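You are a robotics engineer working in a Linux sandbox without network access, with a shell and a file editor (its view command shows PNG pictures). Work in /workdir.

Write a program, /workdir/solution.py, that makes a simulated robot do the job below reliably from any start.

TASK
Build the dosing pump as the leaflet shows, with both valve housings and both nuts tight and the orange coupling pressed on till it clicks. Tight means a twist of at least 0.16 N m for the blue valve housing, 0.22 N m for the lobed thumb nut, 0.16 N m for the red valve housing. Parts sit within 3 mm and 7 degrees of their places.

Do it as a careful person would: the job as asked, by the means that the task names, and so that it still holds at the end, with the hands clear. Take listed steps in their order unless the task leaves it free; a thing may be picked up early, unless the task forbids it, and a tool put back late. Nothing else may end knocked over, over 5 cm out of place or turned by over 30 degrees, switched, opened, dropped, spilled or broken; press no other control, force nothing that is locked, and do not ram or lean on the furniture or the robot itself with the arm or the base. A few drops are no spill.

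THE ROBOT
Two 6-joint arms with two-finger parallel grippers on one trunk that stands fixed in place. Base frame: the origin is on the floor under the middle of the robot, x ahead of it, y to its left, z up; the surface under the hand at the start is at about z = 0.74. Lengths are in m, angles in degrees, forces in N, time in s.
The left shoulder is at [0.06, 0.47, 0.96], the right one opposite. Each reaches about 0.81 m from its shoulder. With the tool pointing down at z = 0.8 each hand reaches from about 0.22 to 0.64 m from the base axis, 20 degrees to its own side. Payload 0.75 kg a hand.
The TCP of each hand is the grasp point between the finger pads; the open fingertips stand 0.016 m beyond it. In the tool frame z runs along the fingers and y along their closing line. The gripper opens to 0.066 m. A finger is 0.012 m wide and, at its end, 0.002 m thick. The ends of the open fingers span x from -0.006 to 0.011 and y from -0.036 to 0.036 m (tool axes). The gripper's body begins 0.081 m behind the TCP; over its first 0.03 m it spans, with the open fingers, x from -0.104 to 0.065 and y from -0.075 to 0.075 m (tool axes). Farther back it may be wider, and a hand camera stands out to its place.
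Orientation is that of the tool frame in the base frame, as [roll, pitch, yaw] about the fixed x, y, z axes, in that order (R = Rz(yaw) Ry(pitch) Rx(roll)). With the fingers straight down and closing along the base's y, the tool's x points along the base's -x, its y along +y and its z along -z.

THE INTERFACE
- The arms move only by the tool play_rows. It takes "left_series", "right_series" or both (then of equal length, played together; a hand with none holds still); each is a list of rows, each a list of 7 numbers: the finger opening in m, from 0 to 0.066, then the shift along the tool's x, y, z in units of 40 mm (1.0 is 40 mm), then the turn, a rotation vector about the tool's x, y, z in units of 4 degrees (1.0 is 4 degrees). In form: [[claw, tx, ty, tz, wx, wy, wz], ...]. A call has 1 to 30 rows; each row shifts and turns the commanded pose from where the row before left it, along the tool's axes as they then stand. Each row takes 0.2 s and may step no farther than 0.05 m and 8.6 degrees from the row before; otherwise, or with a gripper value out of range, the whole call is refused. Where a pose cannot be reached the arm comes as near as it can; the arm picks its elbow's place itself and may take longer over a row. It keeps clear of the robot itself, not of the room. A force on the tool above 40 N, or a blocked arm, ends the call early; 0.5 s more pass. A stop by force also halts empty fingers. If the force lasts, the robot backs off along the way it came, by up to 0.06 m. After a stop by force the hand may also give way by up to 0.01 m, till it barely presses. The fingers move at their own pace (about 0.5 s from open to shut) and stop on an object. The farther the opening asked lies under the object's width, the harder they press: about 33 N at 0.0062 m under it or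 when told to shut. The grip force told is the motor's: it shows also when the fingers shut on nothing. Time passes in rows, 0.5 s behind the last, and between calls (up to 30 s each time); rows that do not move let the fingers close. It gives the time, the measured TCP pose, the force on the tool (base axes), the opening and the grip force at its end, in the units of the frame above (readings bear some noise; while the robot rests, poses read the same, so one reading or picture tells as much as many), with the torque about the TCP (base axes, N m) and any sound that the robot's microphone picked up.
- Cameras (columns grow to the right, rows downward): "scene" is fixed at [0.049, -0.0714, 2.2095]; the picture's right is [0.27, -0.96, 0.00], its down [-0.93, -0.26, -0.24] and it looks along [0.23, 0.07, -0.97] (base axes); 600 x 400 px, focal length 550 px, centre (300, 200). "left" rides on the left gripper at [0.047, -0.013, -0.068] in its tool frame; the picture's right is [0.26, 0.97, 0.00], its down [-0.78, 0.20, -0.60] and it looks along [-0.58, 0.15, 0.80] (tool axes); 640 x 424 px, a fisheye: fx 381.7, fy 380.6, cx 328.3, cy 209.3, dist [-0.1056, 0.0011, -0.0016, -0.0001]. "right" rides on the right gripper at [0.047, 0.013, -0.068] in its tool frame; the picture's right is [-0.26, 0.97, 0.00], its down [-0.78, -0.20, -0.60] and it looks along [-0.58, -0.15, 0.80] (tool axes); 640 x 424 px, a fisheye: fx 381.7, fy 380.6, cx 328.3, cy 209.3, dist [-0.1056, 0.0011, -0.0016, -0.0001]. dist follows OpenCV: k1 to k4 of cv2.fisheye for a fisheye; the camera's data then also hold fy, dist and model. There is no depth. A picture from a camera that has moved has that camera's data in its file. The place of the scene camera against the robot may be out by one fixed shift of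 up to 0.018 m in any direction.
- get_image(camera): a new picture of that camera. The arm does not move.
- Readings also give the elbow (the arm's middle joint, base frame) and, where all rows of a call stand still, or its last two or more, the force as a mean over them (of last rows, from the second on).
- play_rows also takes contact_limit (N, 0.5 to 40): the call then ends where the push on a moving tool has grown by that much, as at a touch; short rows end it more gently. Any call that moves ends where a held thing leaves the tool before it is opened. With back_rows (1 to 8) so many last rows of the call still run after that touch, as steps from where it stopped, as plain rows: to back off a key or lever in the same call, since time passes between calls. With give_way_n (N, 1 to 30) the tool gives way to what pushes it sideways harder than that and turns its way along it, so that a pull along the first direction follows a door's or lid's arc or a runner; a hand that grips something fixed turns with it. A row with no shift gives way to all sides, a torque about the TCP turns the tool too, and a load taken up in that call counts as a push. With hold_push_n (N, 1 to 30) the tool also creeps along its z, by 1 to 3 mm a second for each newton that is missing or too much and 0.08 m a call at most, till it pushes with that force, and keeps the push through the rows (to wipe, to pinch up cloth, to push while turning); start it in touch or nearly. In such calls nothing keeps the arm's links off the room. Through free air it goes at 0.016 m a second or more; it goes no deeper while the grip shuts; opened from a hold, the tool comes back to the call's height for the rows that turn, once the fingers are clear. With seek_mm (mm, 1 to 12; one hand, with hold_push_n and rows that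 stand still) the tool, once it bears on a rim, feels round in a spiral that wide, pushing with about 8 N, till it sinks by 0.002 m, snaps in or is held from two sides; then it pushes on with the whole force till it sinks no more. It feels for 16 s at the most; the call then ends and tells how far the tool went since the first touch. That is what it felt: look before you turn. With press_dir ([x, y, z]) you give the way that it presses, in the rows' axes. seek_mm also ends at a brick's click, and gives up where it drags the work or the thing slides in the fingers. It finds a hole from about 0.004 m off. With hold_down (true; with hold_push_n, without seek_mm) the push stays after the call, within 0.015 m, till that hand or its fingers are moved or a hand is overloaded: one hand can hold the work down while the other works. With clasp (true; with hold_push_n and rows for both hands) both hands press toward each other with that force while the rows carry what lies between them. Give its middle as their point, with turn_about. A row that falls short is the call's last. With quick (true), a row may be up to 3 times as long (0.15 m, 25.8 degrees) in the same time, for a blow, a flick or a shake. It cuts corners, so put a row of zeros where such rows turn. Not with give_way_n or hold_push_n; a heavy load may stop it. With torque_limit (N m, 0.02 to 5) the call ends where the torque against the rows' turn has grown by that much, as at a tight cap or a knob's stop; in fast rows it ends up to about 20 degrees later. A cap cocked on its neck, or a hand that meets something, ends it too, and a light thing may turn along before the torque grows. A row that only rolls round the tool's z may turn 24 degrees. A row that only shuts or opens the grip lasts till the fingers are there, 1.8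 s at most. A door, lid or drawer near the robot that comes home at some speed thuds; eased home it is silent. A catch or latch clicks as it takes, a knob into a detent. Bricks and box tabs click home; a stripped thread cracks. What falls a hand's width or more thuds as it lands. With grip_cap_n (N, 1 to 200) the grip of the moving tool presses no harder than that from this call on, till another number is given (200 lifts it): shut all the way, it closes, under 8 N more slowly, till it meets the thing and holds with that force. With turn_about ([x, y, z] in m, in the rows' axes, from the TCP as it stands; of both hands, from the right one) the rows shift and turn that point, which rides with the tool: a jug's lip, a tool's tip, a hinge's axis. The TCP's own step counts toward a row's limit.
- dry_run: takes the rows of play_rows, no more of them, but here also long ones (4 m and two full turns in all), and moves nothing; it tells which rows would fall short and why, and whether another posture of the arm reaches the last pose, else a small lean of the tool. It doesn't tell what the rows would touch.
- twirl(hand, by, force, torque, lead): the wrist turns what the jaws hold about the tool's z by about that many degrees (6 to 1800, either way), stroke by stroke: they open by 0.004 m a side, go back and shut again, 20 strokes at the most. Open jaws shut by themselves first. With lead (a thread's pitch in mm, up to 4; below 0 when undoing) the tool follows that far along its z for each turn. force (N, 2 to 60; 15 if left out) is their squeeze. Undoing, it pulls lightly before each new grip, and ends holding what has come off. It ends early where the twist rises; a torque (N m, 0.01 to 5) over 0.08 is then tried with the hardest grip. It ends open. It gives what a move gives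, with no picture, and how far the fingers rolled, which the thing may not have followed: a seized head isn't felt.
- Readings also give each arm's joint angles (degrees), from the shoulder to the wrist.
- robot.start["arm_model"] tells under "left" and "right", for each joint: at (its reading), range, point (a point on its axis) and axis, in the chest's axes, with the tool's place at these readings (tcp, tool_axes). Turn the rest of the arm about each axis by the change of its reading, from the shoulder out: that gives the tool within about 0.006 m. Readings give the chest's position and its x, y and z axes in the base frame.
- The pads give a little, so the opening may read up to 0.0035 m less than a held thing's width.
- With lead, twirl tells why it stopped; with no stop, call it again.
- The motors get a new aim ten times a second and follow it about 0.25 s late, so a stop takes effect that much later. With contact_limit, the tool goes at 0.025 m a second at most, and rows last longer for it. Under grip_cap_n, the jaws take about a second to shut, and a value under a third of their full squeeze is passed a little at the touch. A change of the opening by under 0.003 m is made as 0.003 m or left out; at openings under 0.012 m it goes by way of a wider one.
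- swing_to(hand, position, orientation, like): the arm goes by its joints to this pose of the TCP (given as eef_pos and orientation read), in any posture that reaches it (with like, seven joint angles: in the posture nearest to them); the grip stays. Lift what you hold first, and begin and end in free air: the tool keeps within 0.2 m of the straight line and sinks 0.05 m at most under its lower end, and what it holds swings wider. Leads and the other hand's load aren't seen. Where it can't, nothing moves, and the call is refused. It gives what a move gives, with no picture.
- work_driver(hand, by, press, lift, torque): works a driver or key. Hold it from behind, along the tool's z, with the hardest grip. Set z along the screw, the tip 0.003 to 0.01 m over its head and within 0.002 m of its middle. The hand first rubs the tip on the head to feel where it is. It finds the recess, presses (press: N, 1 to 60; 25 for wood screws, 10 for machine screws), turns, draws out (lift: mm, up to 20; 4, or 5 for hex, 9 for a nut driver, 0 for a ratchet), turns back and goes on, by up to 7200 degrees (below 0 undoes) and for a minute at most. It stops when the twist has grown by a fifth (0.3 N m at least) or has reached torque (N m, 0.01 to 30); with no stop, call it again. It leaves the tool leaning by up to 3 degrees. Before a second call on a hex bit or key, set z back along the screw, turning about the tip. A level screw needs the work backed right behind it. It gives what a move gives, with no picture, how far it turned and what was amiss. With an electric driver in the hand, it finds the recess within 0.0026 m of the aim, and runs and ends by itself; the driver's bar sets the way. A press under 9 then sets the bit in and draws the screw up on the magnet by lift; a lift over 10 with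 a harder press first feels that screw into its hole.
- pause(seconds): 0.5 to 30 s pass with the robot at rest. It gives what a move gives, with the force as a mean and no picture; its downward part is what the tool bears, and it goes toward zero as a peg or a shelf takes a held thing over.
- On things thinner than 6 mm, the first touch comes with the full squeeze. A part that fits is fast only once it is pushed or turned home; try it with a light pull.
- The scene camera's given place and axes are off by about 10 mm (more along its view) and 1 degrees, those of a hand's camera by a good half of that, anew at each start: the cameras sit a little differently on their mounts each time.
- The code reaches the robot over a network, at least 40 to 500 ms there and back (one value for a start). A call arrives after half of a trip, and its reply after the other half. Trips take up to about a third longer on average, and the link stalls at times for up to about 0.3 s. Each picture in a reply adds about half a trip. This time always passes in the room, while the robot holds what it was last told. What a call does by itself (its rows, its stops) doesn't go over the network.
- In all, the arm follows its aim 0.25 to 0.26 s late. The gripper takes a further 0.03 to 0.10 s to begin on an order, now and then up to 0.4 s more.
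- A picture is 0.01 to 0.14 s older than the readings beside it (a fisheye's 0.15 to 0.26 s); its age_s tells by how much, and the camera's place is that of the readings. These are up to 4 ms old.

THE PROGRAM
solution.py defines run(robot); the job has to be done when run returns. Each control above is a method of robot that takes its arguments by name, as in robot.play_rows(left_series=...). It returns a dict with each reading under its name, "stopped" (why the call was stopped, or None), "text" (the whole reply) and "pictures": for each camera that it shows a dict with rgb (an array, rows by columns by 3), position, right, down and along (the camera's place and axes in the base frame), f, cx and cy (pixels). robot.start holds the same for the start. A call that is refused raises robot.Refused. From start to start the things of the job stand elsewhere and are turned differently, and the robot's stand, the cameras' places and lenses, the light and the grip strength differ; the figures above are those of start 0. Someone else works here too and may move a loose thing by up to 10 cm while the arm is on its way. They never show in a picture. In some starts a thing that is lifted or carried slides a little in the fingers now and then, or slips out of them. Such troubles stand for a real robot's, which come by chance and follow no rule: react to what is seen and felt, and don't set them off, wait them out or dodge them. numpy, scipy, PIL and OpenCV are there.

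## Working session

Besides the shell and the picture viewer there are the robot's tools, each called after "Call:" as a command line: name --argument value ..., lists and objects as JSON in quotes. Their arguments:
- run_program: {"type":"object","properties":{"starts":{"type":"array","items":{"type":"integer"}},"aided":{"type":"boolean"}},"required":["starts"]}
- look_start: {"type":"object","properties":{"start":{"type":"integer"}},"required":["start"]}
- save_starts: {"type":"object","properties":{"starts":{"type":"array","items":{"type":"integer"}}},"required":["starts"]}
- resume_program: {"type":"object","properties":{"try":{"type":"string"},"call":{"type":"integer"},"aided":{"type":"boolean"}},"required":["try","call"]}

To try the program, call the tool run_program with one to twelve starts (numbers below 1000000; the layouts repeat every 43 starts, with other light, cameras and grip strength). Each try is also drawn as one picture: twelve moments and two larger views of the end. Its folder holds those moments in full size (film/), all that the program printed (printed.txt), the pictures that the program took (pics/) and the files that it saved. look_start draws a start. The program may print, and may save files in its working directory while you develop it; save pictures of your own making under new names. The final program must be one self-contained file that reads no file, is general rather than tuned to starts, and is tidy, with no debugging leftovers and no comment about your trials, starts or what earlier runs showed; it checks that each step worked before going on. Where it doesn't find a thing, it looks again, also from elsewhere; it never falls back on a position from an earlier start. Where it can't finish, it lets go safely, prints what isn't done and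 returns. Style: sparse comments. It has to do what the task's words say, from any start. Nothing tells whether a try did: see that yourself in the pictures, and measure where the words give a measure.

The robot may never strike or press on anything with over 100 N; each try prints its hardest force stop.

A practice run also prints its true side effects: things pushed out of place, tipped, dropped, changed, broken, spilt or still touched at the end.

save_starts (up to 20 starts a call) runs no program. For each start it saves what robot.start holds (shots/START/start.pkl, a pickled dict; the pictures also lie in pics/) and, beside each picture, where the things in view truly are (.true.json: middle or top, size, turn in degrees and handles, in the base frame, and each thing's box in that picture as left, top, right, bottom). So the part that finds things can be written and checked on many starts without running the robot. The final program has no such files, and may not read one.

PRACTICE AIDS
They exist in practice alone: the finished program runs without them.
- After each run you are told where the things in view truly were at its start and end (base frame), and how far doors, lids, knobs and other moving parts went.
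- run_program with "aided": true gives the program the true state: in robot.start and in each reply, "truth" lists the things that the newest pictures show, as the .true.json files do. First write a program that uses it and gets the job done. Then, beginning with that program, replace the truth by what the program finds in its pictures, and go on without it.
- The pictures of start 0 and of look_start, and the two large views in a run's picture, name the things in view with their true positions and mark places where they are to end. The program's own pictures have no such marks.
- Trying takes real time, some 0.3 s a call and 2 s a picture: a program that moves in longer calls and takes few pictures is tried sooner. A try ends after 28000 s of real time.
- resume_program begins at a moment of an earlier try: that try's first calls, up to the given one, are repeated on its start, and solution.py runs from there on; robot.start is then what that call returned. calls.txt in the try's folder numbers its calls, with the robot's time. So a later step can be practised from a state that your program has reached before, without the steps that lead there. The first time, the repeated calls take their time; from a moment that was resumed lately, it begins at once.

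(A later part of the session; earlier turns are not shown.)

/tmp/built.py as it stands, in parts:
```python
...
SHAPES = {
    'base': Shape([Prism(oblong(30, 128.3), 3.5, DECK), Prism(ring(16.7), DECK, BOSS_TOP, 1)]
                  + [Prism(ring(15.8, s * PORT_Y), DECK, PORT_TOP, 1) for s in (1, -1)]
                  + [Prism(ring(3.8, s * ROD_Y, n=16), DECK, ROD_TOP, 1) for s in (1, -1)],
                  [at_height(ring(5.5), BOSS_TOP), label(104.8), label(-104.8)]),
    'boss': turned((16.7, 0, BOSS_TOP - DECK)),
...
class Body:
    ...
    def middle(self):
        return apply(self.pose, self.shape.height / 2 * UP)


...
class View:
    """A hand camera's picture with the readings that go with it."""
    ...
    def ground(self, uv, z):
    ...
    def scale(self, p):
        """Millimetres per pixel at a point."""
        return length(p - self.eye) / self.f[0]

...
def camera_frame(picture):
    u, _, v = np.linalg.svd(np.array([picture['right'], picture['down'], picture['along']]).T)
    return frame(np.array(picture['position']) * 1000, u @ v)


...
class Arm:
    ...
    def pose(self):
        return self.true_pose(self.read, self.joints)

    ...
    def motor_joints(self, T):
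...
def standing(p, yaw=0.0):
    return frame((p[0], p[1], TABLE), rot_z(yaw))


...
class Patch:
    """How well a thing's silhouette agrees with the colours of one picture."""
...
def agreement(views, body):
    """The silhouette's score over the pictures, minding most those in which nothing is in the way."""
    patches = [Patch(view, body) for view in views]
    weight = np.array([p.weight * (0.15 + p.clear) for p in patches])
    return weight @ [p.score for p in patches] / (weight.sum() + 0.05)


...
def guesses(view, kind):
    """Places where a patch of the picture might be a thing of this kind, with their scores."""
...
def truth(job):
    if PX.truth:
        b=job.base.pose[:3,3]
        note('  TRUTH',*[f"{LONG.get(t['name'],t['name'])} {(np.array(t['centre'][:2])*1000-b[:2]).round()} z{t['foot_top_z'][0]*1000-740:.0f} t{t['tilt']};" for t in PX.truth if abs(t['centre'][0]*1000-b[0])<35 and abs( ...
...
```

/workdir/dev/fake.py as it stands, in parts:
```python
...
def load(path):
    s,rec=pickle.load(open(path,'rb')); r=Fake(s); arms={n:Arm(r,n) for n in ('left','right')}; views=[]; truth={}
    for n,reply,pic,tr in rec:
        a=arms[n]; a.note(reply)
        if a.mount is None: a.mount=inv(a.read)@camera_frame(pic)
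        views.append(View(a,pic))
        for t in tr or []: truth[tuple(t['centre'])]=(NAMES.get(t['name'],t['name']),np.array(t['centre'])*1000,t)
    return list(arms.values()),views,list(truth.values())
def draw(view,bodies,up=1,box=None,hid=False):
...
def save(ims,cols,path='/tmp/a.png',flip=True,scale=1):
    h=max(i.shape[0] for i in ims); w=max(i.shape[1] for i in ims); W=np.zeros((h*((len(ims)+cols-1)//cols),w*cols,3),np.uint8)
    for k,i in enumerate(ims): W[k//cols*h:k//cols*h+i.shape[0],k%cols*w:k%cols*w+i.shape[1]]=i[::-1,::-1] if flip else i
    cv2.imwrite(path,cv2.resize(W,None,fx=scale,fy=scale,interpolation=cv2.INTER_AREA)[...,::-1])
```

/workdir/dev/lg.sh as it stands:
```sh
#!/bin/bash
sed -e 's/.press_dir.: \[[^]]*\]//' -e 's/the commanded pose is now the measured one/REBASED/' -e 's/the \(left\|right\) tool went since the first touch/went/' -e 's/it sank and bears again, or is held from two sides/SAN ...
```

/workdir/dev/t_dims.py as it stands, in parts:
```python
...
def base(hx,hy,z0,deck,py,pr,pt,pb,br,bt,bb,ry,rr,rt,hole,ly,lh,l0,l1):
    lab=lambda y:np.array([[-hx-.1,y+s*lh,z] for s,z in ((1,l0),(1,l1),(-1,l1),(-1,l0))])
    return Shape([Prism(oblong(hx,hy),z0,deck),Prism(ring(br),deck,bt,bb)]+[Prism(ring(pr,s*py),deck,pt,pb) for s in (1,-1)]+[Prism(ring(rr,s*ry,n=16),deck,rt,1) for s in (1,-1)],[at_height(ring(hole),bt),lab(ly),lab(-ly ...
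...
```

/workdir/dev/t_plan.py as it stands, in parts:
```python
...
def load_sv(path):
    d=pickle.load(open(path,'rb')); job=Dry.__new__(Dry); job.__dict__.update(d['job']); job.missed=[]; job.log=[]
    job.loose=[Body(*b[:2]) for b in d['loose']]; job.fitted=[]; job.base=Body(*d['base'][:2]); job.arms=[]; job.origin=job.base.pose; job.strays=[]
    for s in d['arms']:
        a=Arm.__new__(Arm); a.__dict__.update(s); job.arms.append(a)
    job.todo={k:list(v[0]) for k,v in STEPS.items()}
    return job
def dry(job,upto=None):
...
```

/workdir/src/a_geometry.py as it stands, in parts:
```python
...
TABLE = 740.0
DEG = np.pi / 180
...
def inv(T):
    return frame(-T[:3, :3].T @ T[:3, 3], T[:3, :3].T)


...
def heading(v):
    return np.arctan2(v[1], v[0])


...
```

```bash
cd /workdir; dev/lg.sh 039_start18 200 | awk '$1>=549' | cut -c1-190 | head; python3 - <<'EOF'
import json
last=None
for l in open('/workdir/runs/039_start18/truth.jsonl'):
    n,t,tr=json.loads(l)
    for x in tr:
        if x['name'] in('blue valve housing','red valve housing') and n>540:
            c=(x['name'][:3],[round(v*1000) for v in x['centre']])
            last=last or {}
            if c[0] not in last or max(abs(a-b) for a,b in zip(last[c[0]],c[1]))>2: print(n,t,c)
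            last[c[0]]=c[1]
EOF
echo; dev/lg.sh 039_start8 200 | awk '$1>=618 && $1<=640' | cut -c1-190;  dev/lg.sh 039_start9 200 | awk '$1>=305 && $1<=333' | cut -c1-190
```

```text
 549   base support 0.92 n 548 [ 0.1 -0.5 -0.5] z -0.5 yaw -1.1
 549   gauge seal support 0.01 [ 0.  0. -2.] z 26.0 own 0.00
 549 TROUBLE the seal is not in its place
 821 TROUBLE no seal is to be seen
543 807.5 ('blu', [430, 151, 794])
543 807.5 ('red', [427, -53, 803])
552 822.9 ('blu', [423, 187, 794])
552 822.9 ('red', [358, -7, 803])

 619   base support 0.82 n 611 [ 0.1 -0.  -0.1] z 1.0 yaw -0.3
 621   approach 3 [-0.5 -0.  -0.1  0.1  0.1 -0.4]
 623   stroke 100 [ 9.1  5.6 -6.7] [0.08 0.19 0.02] 41.1
 627   base support 0.82 n 628 [-0.6  0.2 -0.1] z 0.9 yaw -0.1
 632   approach 6 [ 0.3  0.4  5.4  0.2 -0.1  0. ]
 637   base support 0.65 n 610 [ 0.4 -0.1 -0.3] z 0.6 yaw -0.1
 637   gauge red support 0.77 [-0.  -0.1  0.9] z 32.5 own 0.74
 637 TROUBLE the fingers did not get round the red housing
 637   strokes right 14.4 150.88221240216092 124.99999999999999
 640   base support 0.81 n 809 [ 0.3 -0.   0.2] z 0.8 yaw -0.3
 305   approach 4 [-0.1  0.4 -0.6  0.1 -0.3  0.2]
 307   stroke 50 [-12.7 -12.8   3.7] [ 0.06 -0.15  0.1 ] 41.3
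 311   base support 0.72 n 702 [-0.   0.1  0.7] z 0.9 yaw -0.1
 317   approach 6 [ 0.4 -0.1 -0.5  0.   0.   0. ]
 319   stroke 50 [-15.6 -14.9   5.1] [-0.02 -0.23  0.05] 40.8
 323   base support 0.73 n 748 [-0.2 -0.2 -0.1] z 0.8 yaw -0.0
 325   approach 3 [ 1.  -0.4  5.5 -0.1  0.3 -0.2]
 330   base support 0.72 n 862 [ 0.2 -0.1  0.1] z 0.9 yaw -0.1
 330   gauge blue support 0.75 [-0.2  0.2  0.5] z 34.5 own 0.96
 330 TROUBLE the fingers did not get round the blue housing
 330   strokes right 7.2 -38.24488824236985 40.0
 333   base support 0.69 n 613 [-0.7  0.  -0.4] z 0.5 yaw -0.4
```

```bash
cd /workdir/dev; for s in 13 14 15 16 17 18 19; do cp ../runs/039_start$s/ck_survey.pkl sv$s.pkl; done; cp ../runs/038_start0/ck_survey.pkl sv0.pkl; for s in 7 8 9 10 11; do cp ../runs/039_start$s/ck_survey.pkl sv$((s+43)).pkl; done; cat > t_tmp.py <<'EOF'
from t_plan import *
for s in (11,54):
    job=load_sv(f'sv{s}.pkl'); print(job.base.middle.round(),[(b.kind,*b.middle[:2].round()) for b in job.loose if b.middle[0]<400 and abs(b.middle[1])<300])
    dry(job,'ball'); print(job.log)
EOF
python3 t_tmp.py | sed 's/np.float64//g'; cat t_syn.py; nproc
```

```text
[429.  48. 815.] [('gland', (279.0), (-28.0)), ('cage', (310.0), (232.0)), ('sleeve', (333.0), (-142.0)), ('yoke', (323.0), (-256.0)), ('seat', (280.0), (135.0)), ('seat', (337.0), (24.0)), ('barrel', (341.0), (98.0))]
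['spacer*L13/-14', 'barrel*L10/0', 'DRAG[-20.   0.]r12', 'coupling*L10/14', 'seatR4/22', 'seatL5/14']
[ 169. -343.  815.] [('cage', (309.0), (232.0)), ('sleeve', (333.0), (-141.0)), ('gland', (278.0), (-28.0)), ('yoke', (323.0), (-255.0)), ('seat', (280.0), (135.0)), ('barrel', (340.0), (98.0)), ('seat', (337.0), (25.0))]
['<<no way to bring the seat to its place [280. 135. 750.]>>', '<<no way to bring the seat to its place [337.  25. 750.]>>']
from t_plan import *
def scatter(seed):
    rng=np.random.default_rng(seed); job=load_sv(f'sv{rng.choice([1,1,3,4,5,7,8,9,10,11,12,6,2])}.pkl'); old=job.loose; job.loose=[]
    b=job.base.middle; ok=cv2.distanceTransform(np.uint8(job.room().maps[0]==TABLE),cv2.DIST_L2,5)*CELL
    for o in sorted(old,key=lambda o:-o.shape.radius):
        while True:
            p=np.array([b[0]+rng.uniform(-190,225),b[1]*0.5+rng.uniform(-440,440)])
            r=o.shape.radius if o.kind!='red' else 40
            if min(length(p-[60,470]),length(p-[60,-470]))>730 or ok[cell(p)]<r+16: continue
            if any(length(q.middle[:2]-p)<r+(q.shape.radius if q.kind!='red' else 40)+20 for q in job.loose): continue
            if o.kind in('yoke','piston','barrel','gland','nut') and min(length(p-[60,470]),length(p-[60,-470]))>700: continue
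            break
        job.loose.append(Body(o.kind,lying('red',p,rng.uniform(0,6.28)) if o.kind=='red' else standing(p,rng.uniform(-0.3,0.3) if o.kind=='yoke' else 0)))
    return job
if __name__=='__main__':
  for s in range(int(sys.argv[1]),int(sys.argv[2])):
    job=scatter(s); t0=time.time()
    try: dry(job)
    except Trouble as t: job.log.append(f'<<<{t}>>>')
    import re
    print(s,job.origin[:2,3].round(),'%.0fs'%(time.time()-t0),sum('*' in l or '~' in l for l in job.log),*[l for l in job.log if '<<' in l or 'DRAG' in l or (re.search(r'[LR](\d+)/',l) and int(re.search(r'[LR](\d+)/',l)[1])>24) or (re.search(r':(\d+)\)',l) and int(re.search(r':(\d+)\)',l)[1])<50)],flush=True)
2
```

```bash
cd /workdir; grep -h survey runs/039_start*/log.txt | grep -v CHECK | sed 's/np.float64//g'; cat dev/resurvey.py; ls runs/039_start11/pics | head -8; ls runs/039_start11/pics | wc -l
```

```text
  44 survey 20 []
  44 survey 20 [('ball', (0.5)), ('base', (0.47)), ('ball', (0.46))]
  44 survey 20 [('ball', (0.48))]
  44 survey 20 [('barrel', (0.45))]
  44 survey 20 [('ball', (0.44))]
  44 survey 20 []
  44 survey 20 []
  44 survey 20 []
  44 survey 20 []
  44 survey 20 [('ball', (0.41)), ('piston', (0.41))]
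  44 survey 20 []
  44 survey 20 []
# redoes the ground map of the batch's surveys with the present code
from fake import *
import json,glob
for s in range(1,13):
    run=f'/workdir/runs/034_start{s}'; d=pickle.load(open(run+'/ck_survey.pkl','rb')); arms=[]
    for st in d['arms']:
        a=Arm.__new__(Arm); a.__dict__.update(st); arms.append(a)
    pics=sorted([p for p in glob.glob(run+'/pics/*.png') if not p.split('/')[-1].startswith('000')],key=lambda p:int(p.split('/')[-1].split('_')[0]))
    ns=[json.loads(l)[0] for l in open(run+'/truth.jsonl')]; views=[]
    for p,n in zip(pics,ns):
        if n>d['n']: break
        pic=json.load(open(p[:-4]+'.json')); pic['rgb']=cv2.imread(p)[...,::-1].copy(); arm=arms['right' in p.split('/')[-1]]
        arm.read=camera_frame(pic)@inv(arm.mount); arm.joints=arm.motor_joints(arm.read); arm.opening=66; views.append(View(arm,pic))
    d['job']['ground']=clutter(bare_mat(views),[Body(*b[:2]) for b in d['loose']+[d['base']]]); pickle.dump(d,open(f'/workdir/dev/sv{s}.pkl','wb'))
000_left.json
000_left.png
000_right.json
000_right.png
000_scene.json
000_scene.png
005_left.json
005_left.png
46
```

```bash
cd /workdir/dev; cat > rp.py <<'EOF'
# replays pictures of a run
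from fake import *
import json,glob,os,sol
class Run:
    def __init__(s,name):
        s.dir=f'/workdir/runs/{name}'
        pics=sorted([p for p in glob.glob(s.dir+'/pics/*.png') if not p.split('/')[-1].startswith('000')],key=lambda p:int(p.split('/')[-1].split('_')[0]))
        tr=[json.loads(l) for l in open(s.dir+'/truth.jsonl')]
        s.pic={t[0]:p for p,t in zip(pics,tr)}; s.truth={t[0]:t[2] for t in tr}
        s.cks=sorted((pickle.load(open(p,'rb')) for p in glob.glob(s.dir+'/ck_*.pkl')),key=lambda d:d['n'])
        s.log=[l.rstrip('\n') for l in open(s.dir+'/log.txt')]
    def job(s,n,cls=Job):
        d=([c for c in s.cks if c['n']<=n] or s.cks[:1])[-1]; job=cls.__new__(cls); job.__dict__.update(pickle.loads(pickle.dumps(d['job']))); job.missed=[]; job.strays=[]; job.taken=[]
        job.loose=[Body(*b[:2]) for b in d['loose']]; job.fitted=[Body(*b[:2]) for b in d['fitted']]; job.base=Body(*d['base'][:2]); job.arms=[]
        for st in d['arms']:
            a=Arm.__new__(Arm); a.__dict__.update(st); a.held=None; job.arms.append(a)
        return job
    def view(s,job,n,opening=66):
        p=s.pic[n]; pic=json.load(open(p[:-4]+'.json')); pic['rgb']=cv2.imread(p)[...,::-1].copy(); arm=job.arms['right' in p.split('/')[-1]]
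        arm.read=camera_frame(pic)@inv(arm.mount); arm.joints=arm.motor_joints(arm.read); arm.opening=opening
        return View(arm,pic)
EOF
cat > t_tmp.py <<'EOF'
from rp import *
r=Run('039_start11'); job=r.job(44); views=[r.view(job,n) for n in r.pic if n<=44]
print(len(views), job.base.pose[:3,3], heading(job.base.pose[:,0])/DEG)
for i,v in enumerate(views):
    for p,b in guesses(v,'base'): print(i,b.middle.round(),round(heading(b.pose[:,0])/DEG),'score %.2f share %.2f clear %.2f own %.2f'%(p.score,p.share,p.clear,p.own),'agree %.2f'%agreement(views,b))
true=Body('base',standing((429,48),0)); print(agreement(views,true),[(i,round(Patch(v,true).score,2),round(Patch(v,true).share,2)) for i,v in enumerate(views) if Patch(v,true).weight])
print(agreement(views,job.base),[(i,round(Patch(v,job.base).score,2),round(Patch(v,job.base).share,2)) for i,v in enumerate(views) if Patch(v,job.base).weight])
k=max(range(20),key=lambda i:Patch(views[i],job.base).weight); j=max(range(20),key=lambda i:Patch(views[i],true).weight)
save([draw(views[k],[job.base]),draw(views[j],[true])],2)
EOF
python3 t_tmp.py | sed 's/np.float64//g'
```

```text
20 [ 169.23 -343.22  740.  ] -0.4111319602104566
9 [189. 351. 815.] 0 score 0.40 share 0.96 clear 0.60 own 0.57 agree 0.21
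19 [ 187. -362.  815.] 0 score 0.38 share 0.95 clear 0.48 own 0.56 agree 0.23
0.6951317599245798 [(5, (0.76), (0.68)), (6, (0.67), (0.66)), (8, (0.71), (0.99)), (14, (0.66), (0.6)), (15, (0.71), (0.71)), (18, (0.67), (0.75))]
0.47420892336977205 [(7, (0.33), (0.84)), (16, (0.47), (1.0)), (19, (0.55), (0.92))]
```

View /tmp/a.png

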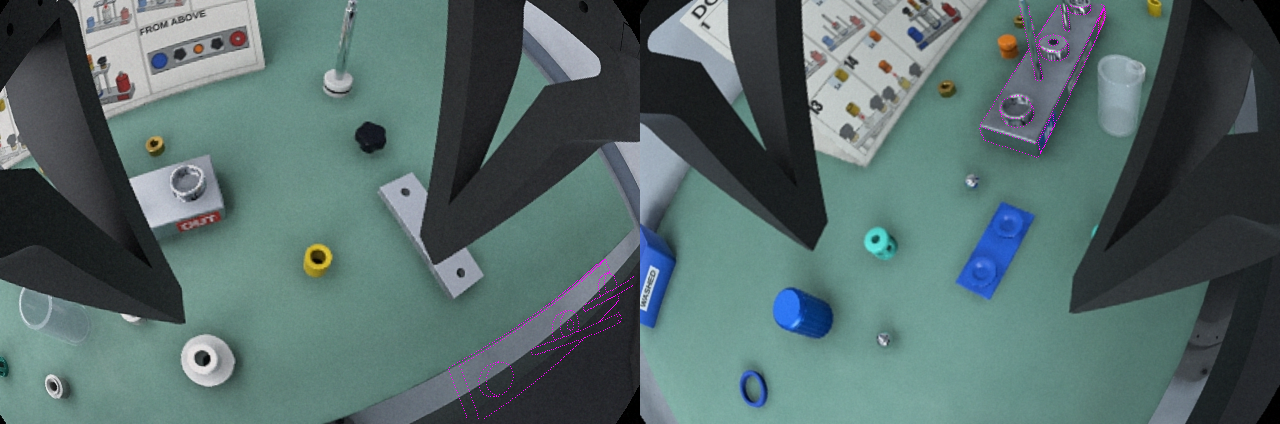

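```bash
cd /workdir/dev; cat > t_tmp.py <<'EOF'
from rp import *
r=Run('039_start11'); job=r.job(44); views=[r.view(job,n) for n in r.pic if n<=44]
shape=SHAPES['base']; ims=[]
for i in (5,6,8,14,15,18):
    view=views[i]
    mask = cv2.morphologyEx(np.uint8(view.colour['pale'] & ~view.hidden), cv2.MORPH_CLOSE, np.ones((3, 3)))
    im=view.rgb.copy(); im[mask>0]=im[mask>0]//2+np.uint8([120,0,0]); ims.append(im)
    for contour in cv2.findContours(mask, cv2.RETR_LIST, cv2.CHAIN_APPROX_NONE)[0]:
        m=cv2.moments(contour)
        if m['m00']<1000: continue
        p=view.ground(np.array([m['m10'],m['m01']])/m['m00'],TABLE+20); print(i,p.round(),'%.2f'%(m['m00']*view.scale(p)**2/shape.area),end='; ')
    print()
save(ims,3,scale=0.6)
EOF
python3 t_tmp.py | sed 's/np.float64//g'
```

```text
5 [490.  42. 760.] 0.03; 5 [702. -20. 760.] 4.30; 5 [438.  23. 760.] 0.47; 5 [282. -27. 760.] 0.05; 
6 [620. 107. 760.] 1.03; 6 [411.  94. 760.] 0.52; 6 [278. -25. 760.] 0.06; 6 [164. 261. 760.] 0.81; 
8 [355.  72. 760.] 0.09; 8 [432.  76. 760.] 0.47; 8 [637. 118. 760.] 1.20; 8 [1101.  454.  760.] 0.65; 8 [191. 297. 760.] 0.12; 
14 [858.  20. 760.] 7.81; 14 [ 523. -240.  760.] 0.04; 14 [440.  54. 760.] 0.29; 
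15 [736. 799. 760.] 0.55; 15 [727.  57. 760.] 4.42; 15 [435.  -4. 760.] 0.38; 
18 [428. -13. 760.] 0.25; 18 [662. -83. 760.] 1.06; 18 [ 358. -254.  760.] 0.09; 18 [ 186. -313.  760.] 0.08; 18 [ 928. -581.  760.] 2.63; 
```

View /tmp/a.png

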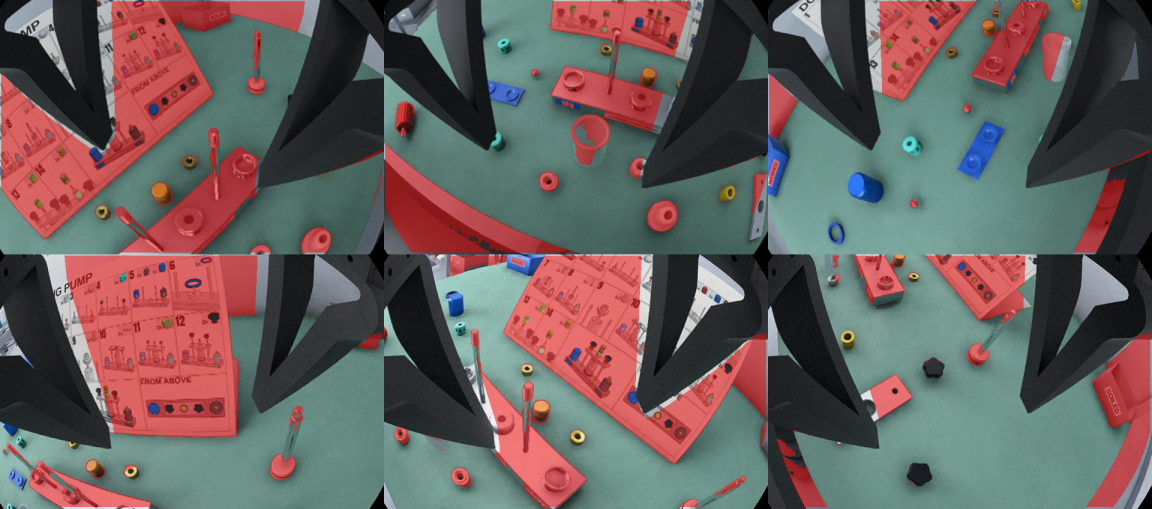

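```bash
cd /workdir; dev/lg.sh 039_start8 200 | awk '$1>=915 && $1<=938' | cut -c1-190; python3 - <<'EOF'
import json
for l in open('/workdir/runs/039_start8/truth.jsonl'):
    n,t,tr=json.loads(l)
    if n>915: print(n,[(x['centre'],x['foot_top_z'],x['tilt'],x.get('turn')) for x in tr if 'nut' in x['name'] and x['centre'][2]>0.8])
EOF
for r in 038_start0 039_start9; do dev/lg.sh $r 200 | awk '/MOVE nut/{p=1} /strokes/{p=0} p' | grep -E "press|seek|hold|gauge|stroke" | cut -c1-150| tail -12; done
```

```text
 917   look nut support 0.65 patch 0.86 [0.7 0.9] tilt 21 [12. 37. 90.  0. 33. -0.]
 923   approach 7 [-0.6  0.3  0.6 -0.1  0.5 -0.2]
 925   shut 32.7 22.1 support 0.61 [-0.7  1.5] [ 1.6  0.5 10.1]
 927   hold 32.7 n 139 support 0.91 -> 0.91 [-0.   1.   0.1] [-0.  -0.1  0. ] est lean 0.2 foot [ 592.7 -350.7  763. ]
 927   short 0
 930   hold 32.7 n 139 support 0.76 -> 0.76 [-0.   1.   0.1] [-0.  -0.1  0. ] est lean 1.3 foot [485.2 -49.7 900.2]
 930   base support 0.64 n 338 [-0.9 -0.9  0. ] z 0.8 yaw -0.6
 933   approach True 4 off [0.7 0.4 5. ] tilt [-0.6  0.3  0.3] F [2.3 2.4 2.1] t 1312.2
 934   press off [0.4 2.9 1.7] tilt [0.2 0.3 0.1] F [ 2.9  2.  12.6] t 1313.8
 935   press off [-0.5  1.9  1.7] tilt [-0.1  0.5  0.3] F [-6.7 -4.5 -0.4] t 1315.2
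 936     >> {'hold_push_n': 4, , 'seek_mm': 3} went: [0.0011, -0.003, -0.0102] | stop3: SANK; REBASED
 936   seek off [ 1.9 -0.5 -8.8] tilt [ 0.2 -0.1  0.4] F [0.8 0.7 1.8] t 1327.4
 937   hold 32.7 n 139 support 0.11 -> 0.40 [-4.5  0.3  0.4] [ -0.  -14.5   0. ] est lean 14.6 foot [484.7 -43.5 879.5]
 938   stroke 130 [ -5.7 -11.4   4.3] [0.06 0.05 0.1 ] 32.7
917 []
925 []
927 []
930 [([0.48, -0.049, 0.911], [0.899, 0.924], 1, None)]
937 [([0.48, -0.051, 0.894], [0.876, 0.911], 18, None)]
943 [([0.479, -0.049, 0.891], [0.879, 0.903], 0, None)]
 783   hold 32.5 n 121 support 0.75 -> 0.75 [ 0.1 -0.  -0.1] [ 0.  -0.1  0. ] est lean 0.1 foot [ 332.4 -254.9  766.4]
 786   hold 32.5 n 121 support 0.67 -> 0.67 [ 0.1 -0.1 -0. ] [-0.   0.1  0. ] est lean 0.2 foot [422.6 -99.2 903.6]
 791   press off [1.  0.8 1.9] tilt [ 0.2  0.  -0.1] F [ 2.9  3.4 14.3] t 1256.0
 792     >> {'hold_push_n': 4, , 'seek_mm': 3} went: [0.0004, -0.0027, -0.0018] | stop3: SANK; REBASED
 792   seek off [ 1.4 -1.5  0.2] tilt [ 1.2 -0.4  0.5] F [-2.4 -1.6  5.9] t 1271.8
 793   hold 32.5 n 121 support 0.63 -> 0.76 [ 1.   0.1 -0.7] [ 0.   1.8 -0. ] est lean 0.7 foot [ 426.5 -102.6  887.2]
 794   stroke 195 [ -8.9 -10.9   5.4] [-0.01  0.01  0.05] 32.5
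 799   gauge nut support 0.30 [-0.1  0.1 -0. ] z 145.6 own 0.81
 935   hold 32.8 n 123 support 0.82 -> 0.82 [ 0.1 -0.  -0.2] [ 0.  -0.1  0. ] est lean 0.2 foot [ 565.7 -603.4  767.8]
 938   hold 32.8 n 123 support 0.60 -> 0.60 [ 0.1  0.  -0.2] [ 0. -0.  0.] est lean 2.1 foot [ 465.6 -158.5  896.7]
 943   press off [1.1 0.6 0.4] tilt [ 0.3 -0.1  0.1] F [ 2.4  2.3 16. ] t 1317.7
 944   hold 32.8 n 123 support 0.69 -> 0.69 [ 0.1  0.1 -0.2] [ 0.  -0.4  0. ] est lean 0.7 foot [ 466.8 -154.8  887.1]
 945   stroke 195 [ 3.7  3.  12.6] [-0.12  0.28  0.01] 32.8
 949   gauge nut support 0.28 [ 0.  -0.2  7.8] z 153.4 own 0.82
1043   hold 32.5 n 149 support 0.91 -> 0.91 [-0. -0. -0.] [ 0.  -0.1  0. ] est lean 0.1 foot [ 717.2 -476.   764.3]
1046   hold 32.5 n 149 support 0.78 -> 0.78 [ 0.  0. -0.] [-0. -0.  0.] est lean 1.8 foot [ 471.2 -251.3  911.9]
1051   press off [0.2 0.9 0.4] tilt [ 0.6 -0.1 -0.2] F [-1.  -1.1  7.6] t 1521.9
1052   hold 32.5 n 149 support 0.77 -> 0.77 [0.1 0.  0. ] [-0.   0.2  0. ] est lean 0.4 foot [ 471.1 -250.2  886.6]
1053   stroke 195 [-9.3 -4.9  4.2] [ 0.   -0.11  0.09] 32.5
1058   gauge nut support 0.39 [ 0.3  0.2 -1.2] z 144.4 own 0.83
```

```bash
cd /workdir; for r in runs/0[23]*_start*; do [ -f $r/log.txt ] && awk -v r=$(basename $r) '/MOVE/{k=$3} /look /{k=$3} (k=="nut"||k=="spacer") && / (press|seek) off/{s=$0; sub(/.*off /,"",s); sub(/tilt.*F/,"F",s); sub(/ t .*/,"",s); o=o" | "k" "$2" "s} END{if(o~/nut/)print r,o}' $r/log.txt; done | sed 's/  */ /g' | cut -c1-700
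```

```text
025_start0 | spacer press [ 1.2 1.2 20.3] F [-3. -1.4 0.1] | spacer press [ 1.4 1.1 19.3] F [-3.4 -3.8 -1. ] | spacer seek [ 1. -0.4 13.9] F [1.7 1. 7.7] | spacer press [ 0.9 -0.4 14. ] F [1.9 2.8 5.7] | spacer seek [ 1.1 -0.1 -7.3] F [2.8 3.5 3.6] | spacer press [ 3. 2.7 16.2] F [2.3 1.1 2.7] | spacer press [3.8 3. 5.2] F [-0.4 -2.3 5.3] | spacer press [3.9 2.9 5.1] F [-3.2 -5.7 5.5] | spacer seek [ 4.8 3.1 -9.5] F [-2.2 4. 4.4] | nut press [2.5 2.8 5.9] F [3.9 2.3 1.8] | nut seek [2.7 0.1 3.2] F [-1.5 0. 5.3] | nut press [2.6 0. 3.2] F [-0.2 0.1 3.1] | nut seek [ 3.9 -2.4 4.5] F [-5.4 -6.4 1.3] | nut press [ 2.2 -0.4 3.7] F [-3.2 -3.4 11.4] | nut press [0.8 0.1 3.9] F [ 0.1 -1.2 14.8] | nu
030_start0 | spacer press [ 0.5 -1.1 15.3] F [ 0.2 -0.6 3.8] | spacer press [ 0.2 -1.3 10.6] F [ 0.4 -1.5 3. ] | spacer press [ 0.2 -1.1 8.3] F [ 0.6 -2.2 3.3] | spacer seek [ 0.6 -1. -1.2] F [4.5 3.3 8.1] | spacer press [ 1.1 -0.5 7.1] F [-0.2 -1.4 1.8] | spacer press [ 1.2 -0.6 1. ] F [-0.3 0.8 4.1] | nut press [ 1.3 -0.2 -0.6] F [ 2.7 1.3 13.2] | nut press [0.1 0.2 4. ] F [3.1 4.5 7.7] | nut seek [ 7.5 -9.4 1.8] F [ 2.3 1.5 10. ] | nut press [-7.3 0.9 4.4] F [-6.2 -8.3 1.1] | nut seek [-5. -4.3 3. ] F [-0.3 1.3 11.2] | nut press [-0.6 -1.5 5.9] F [-2.6 -3.5 4.4] | nut seek [ 1.1 -9.8 5.2] F [ 0.8 -0.6 2.8] | nut press [-0.3 1. 5.8] F [1. 0.5 3. ] | nut seek [ 7.4 -11.5 3.6] F [2. 2.9 9. ]
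031_start0 | nut press [ 0.3 -0. 1.7] F [-2.2 -0.9 13.1] | nut press [-0. -0.1 1.9] F [-2.4 -1.4 0.2] | nut seek [-1.1 -0.9 2.2] F [2.7 2.2 8.4] | nut press [-1.5 -1.1 2.2] F [ 0.9 -0.3 3.8] | nut seek [ 9.4 -7.5 2.5] F [ 3.2 1.5 13.7] | nut press [-0.8 -1.2 0.3] F [-1.4 -1.5 10.4] | nut press [ 0.7 0.1 -0.8] F [-0.5 1.6 16.4]
034_start12 | spacer press [ 0.3 -0.6 9.7] F [-0.5 -0.1 3.6] | spacer press [ 0.2 -0.6 4.9] F [-1.9 -1.5 3. ] | spacer press [ 0.1 -0.9 1.8] F [-1.6 -1.9 3.2] | spacer press [ 3.3 2. 19.7] F [-0.3 0.2 3.7] | spacer press [ 3.2 1.8 19.7] F [-0.7 0.4 4.1] | spacer seek [-0.1 -0.8 -2. ] F [1.3 1.6 3.9] | nut press [3. 2.3 1.3] F [ 0.9 0.5 10.8] | nut press [ 0.5 -1. -0.2] F [ 0.3 0.9 11.5]
034_start4 | spacer press [ 0.4 0.8 19.4] F [-7. -4.8 -1.3] | spacer seek [-0.4 -0.1 -1.6] F [1.4 1.5 1.8] | spacer press [ 2.1 2.5 19.5] F [-1.1 -1.2 6.1] | spacer seek [ 0.1 -1.2 -2.5] F [-1.4 -2.1 1.9] | nut press [-0.4 0.3 0.3] F [8.1 4. 5.4] | nut press [-0.2 -0.4 20.3] F [-6.8 -4.4 0.1] | nut seek [-1. 0.3 20. ] F [6. 1.6 7. ] | nut press [-2.6 1. 20.2] F [ 2. -1.1 4.1] | nut seek [-5. 2. 19.9] F [ 3.6 1.1 12.5] | nut press [-2.5 5. 10.4] F [0.3 1.1 3.7] | nut seek [ 0.7 -6.4 10.1] F [7.8 8.9 9.2] | nut press [ 1. -2.3 7.1] F [ -9.5 -17.3 4.2] | nut seek [ 0.4 -14.3 6.9] F [8. 8. 8.3] | nut press [ 0.9 -0.2 4.7] F [-4.9 -5.5 9.8] | nut seek [ 6.9 -10.7 3.8] F [ 2.6 -1.4 13.7] | nut pre
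038_start0 | spacer press [-1.3 0.1 19.8] F [0.8 0.4 8.1] | spacer press [-1.3 0.3 19.8] F [-1.7 -0.9 5.6] | spacer seek [ 0.8 -2.2 -2.7] F [-1.9 -1.5 1.7] | spacer press [ 1.4 -0.7 4.9] F [0.7 0.1 3.4] | spacer press [ 1.8 -0.9 0.8] F [0.6 0.5 1.1] | nut press [1. 0.8 1.9] F [ 2.9 3.4 14.3] | nut seek [ 1.4 -1.5 0.2] F [-2.4 -1.6 5.9]
039_start8 | spacer press [ 1.1 0.5 18.4] F [ 1.1 0.8 11.8] | spacer press [ 0.2 -0.6 13.2] F [-1.9 -2.1 4.6] | spacer press [ 0. -0.7 12.1] F [-2.6 -3. 4.7] | spacer seek [ 0. -1.3 3.9] F [-3. -2.2 2.2] | spacer press [-0.1 -1.4 1.6] F [ 0.1 -0.5 0.4] | spacer press [ 1. -1. 15.8] F [-1.9 2.2 -0.1] | spacer press [ 0.7 -1.1 -1. ] F [-3. 4.5 7.8] | nut press [0.4 2.9 1.7] F [ 2.9 2. 12.6] | nut press [-0.5 1.9 1.7] F [-6.7 -4.5 -0.4] | nut seek [ 1.9 -0.5 -8.8] F [0.8 0.7 1.8]
039_start9 | spacer press [ 1.2 0.4 -1.2] F [0.6 1.1 4.1] | spacer press [ 1.5 0.9 17. ] F [-1.6 -0.6 1.2] | spacer press [0.9 0.9 8.7] F [-1.7 -0.6 3.9] | spacer press [1. 0.8 4. ] F [-1.7 -0.8 1.5] | spacer press [1. 1.1 0.1] F [-1.6 -0.6 4.2] | nut press [1.1 0.6 0.4] F [ 2.4 2.3 16. ] | nut press [0.2 0.9 0.4] F [-1. -1.1 7.6]
```

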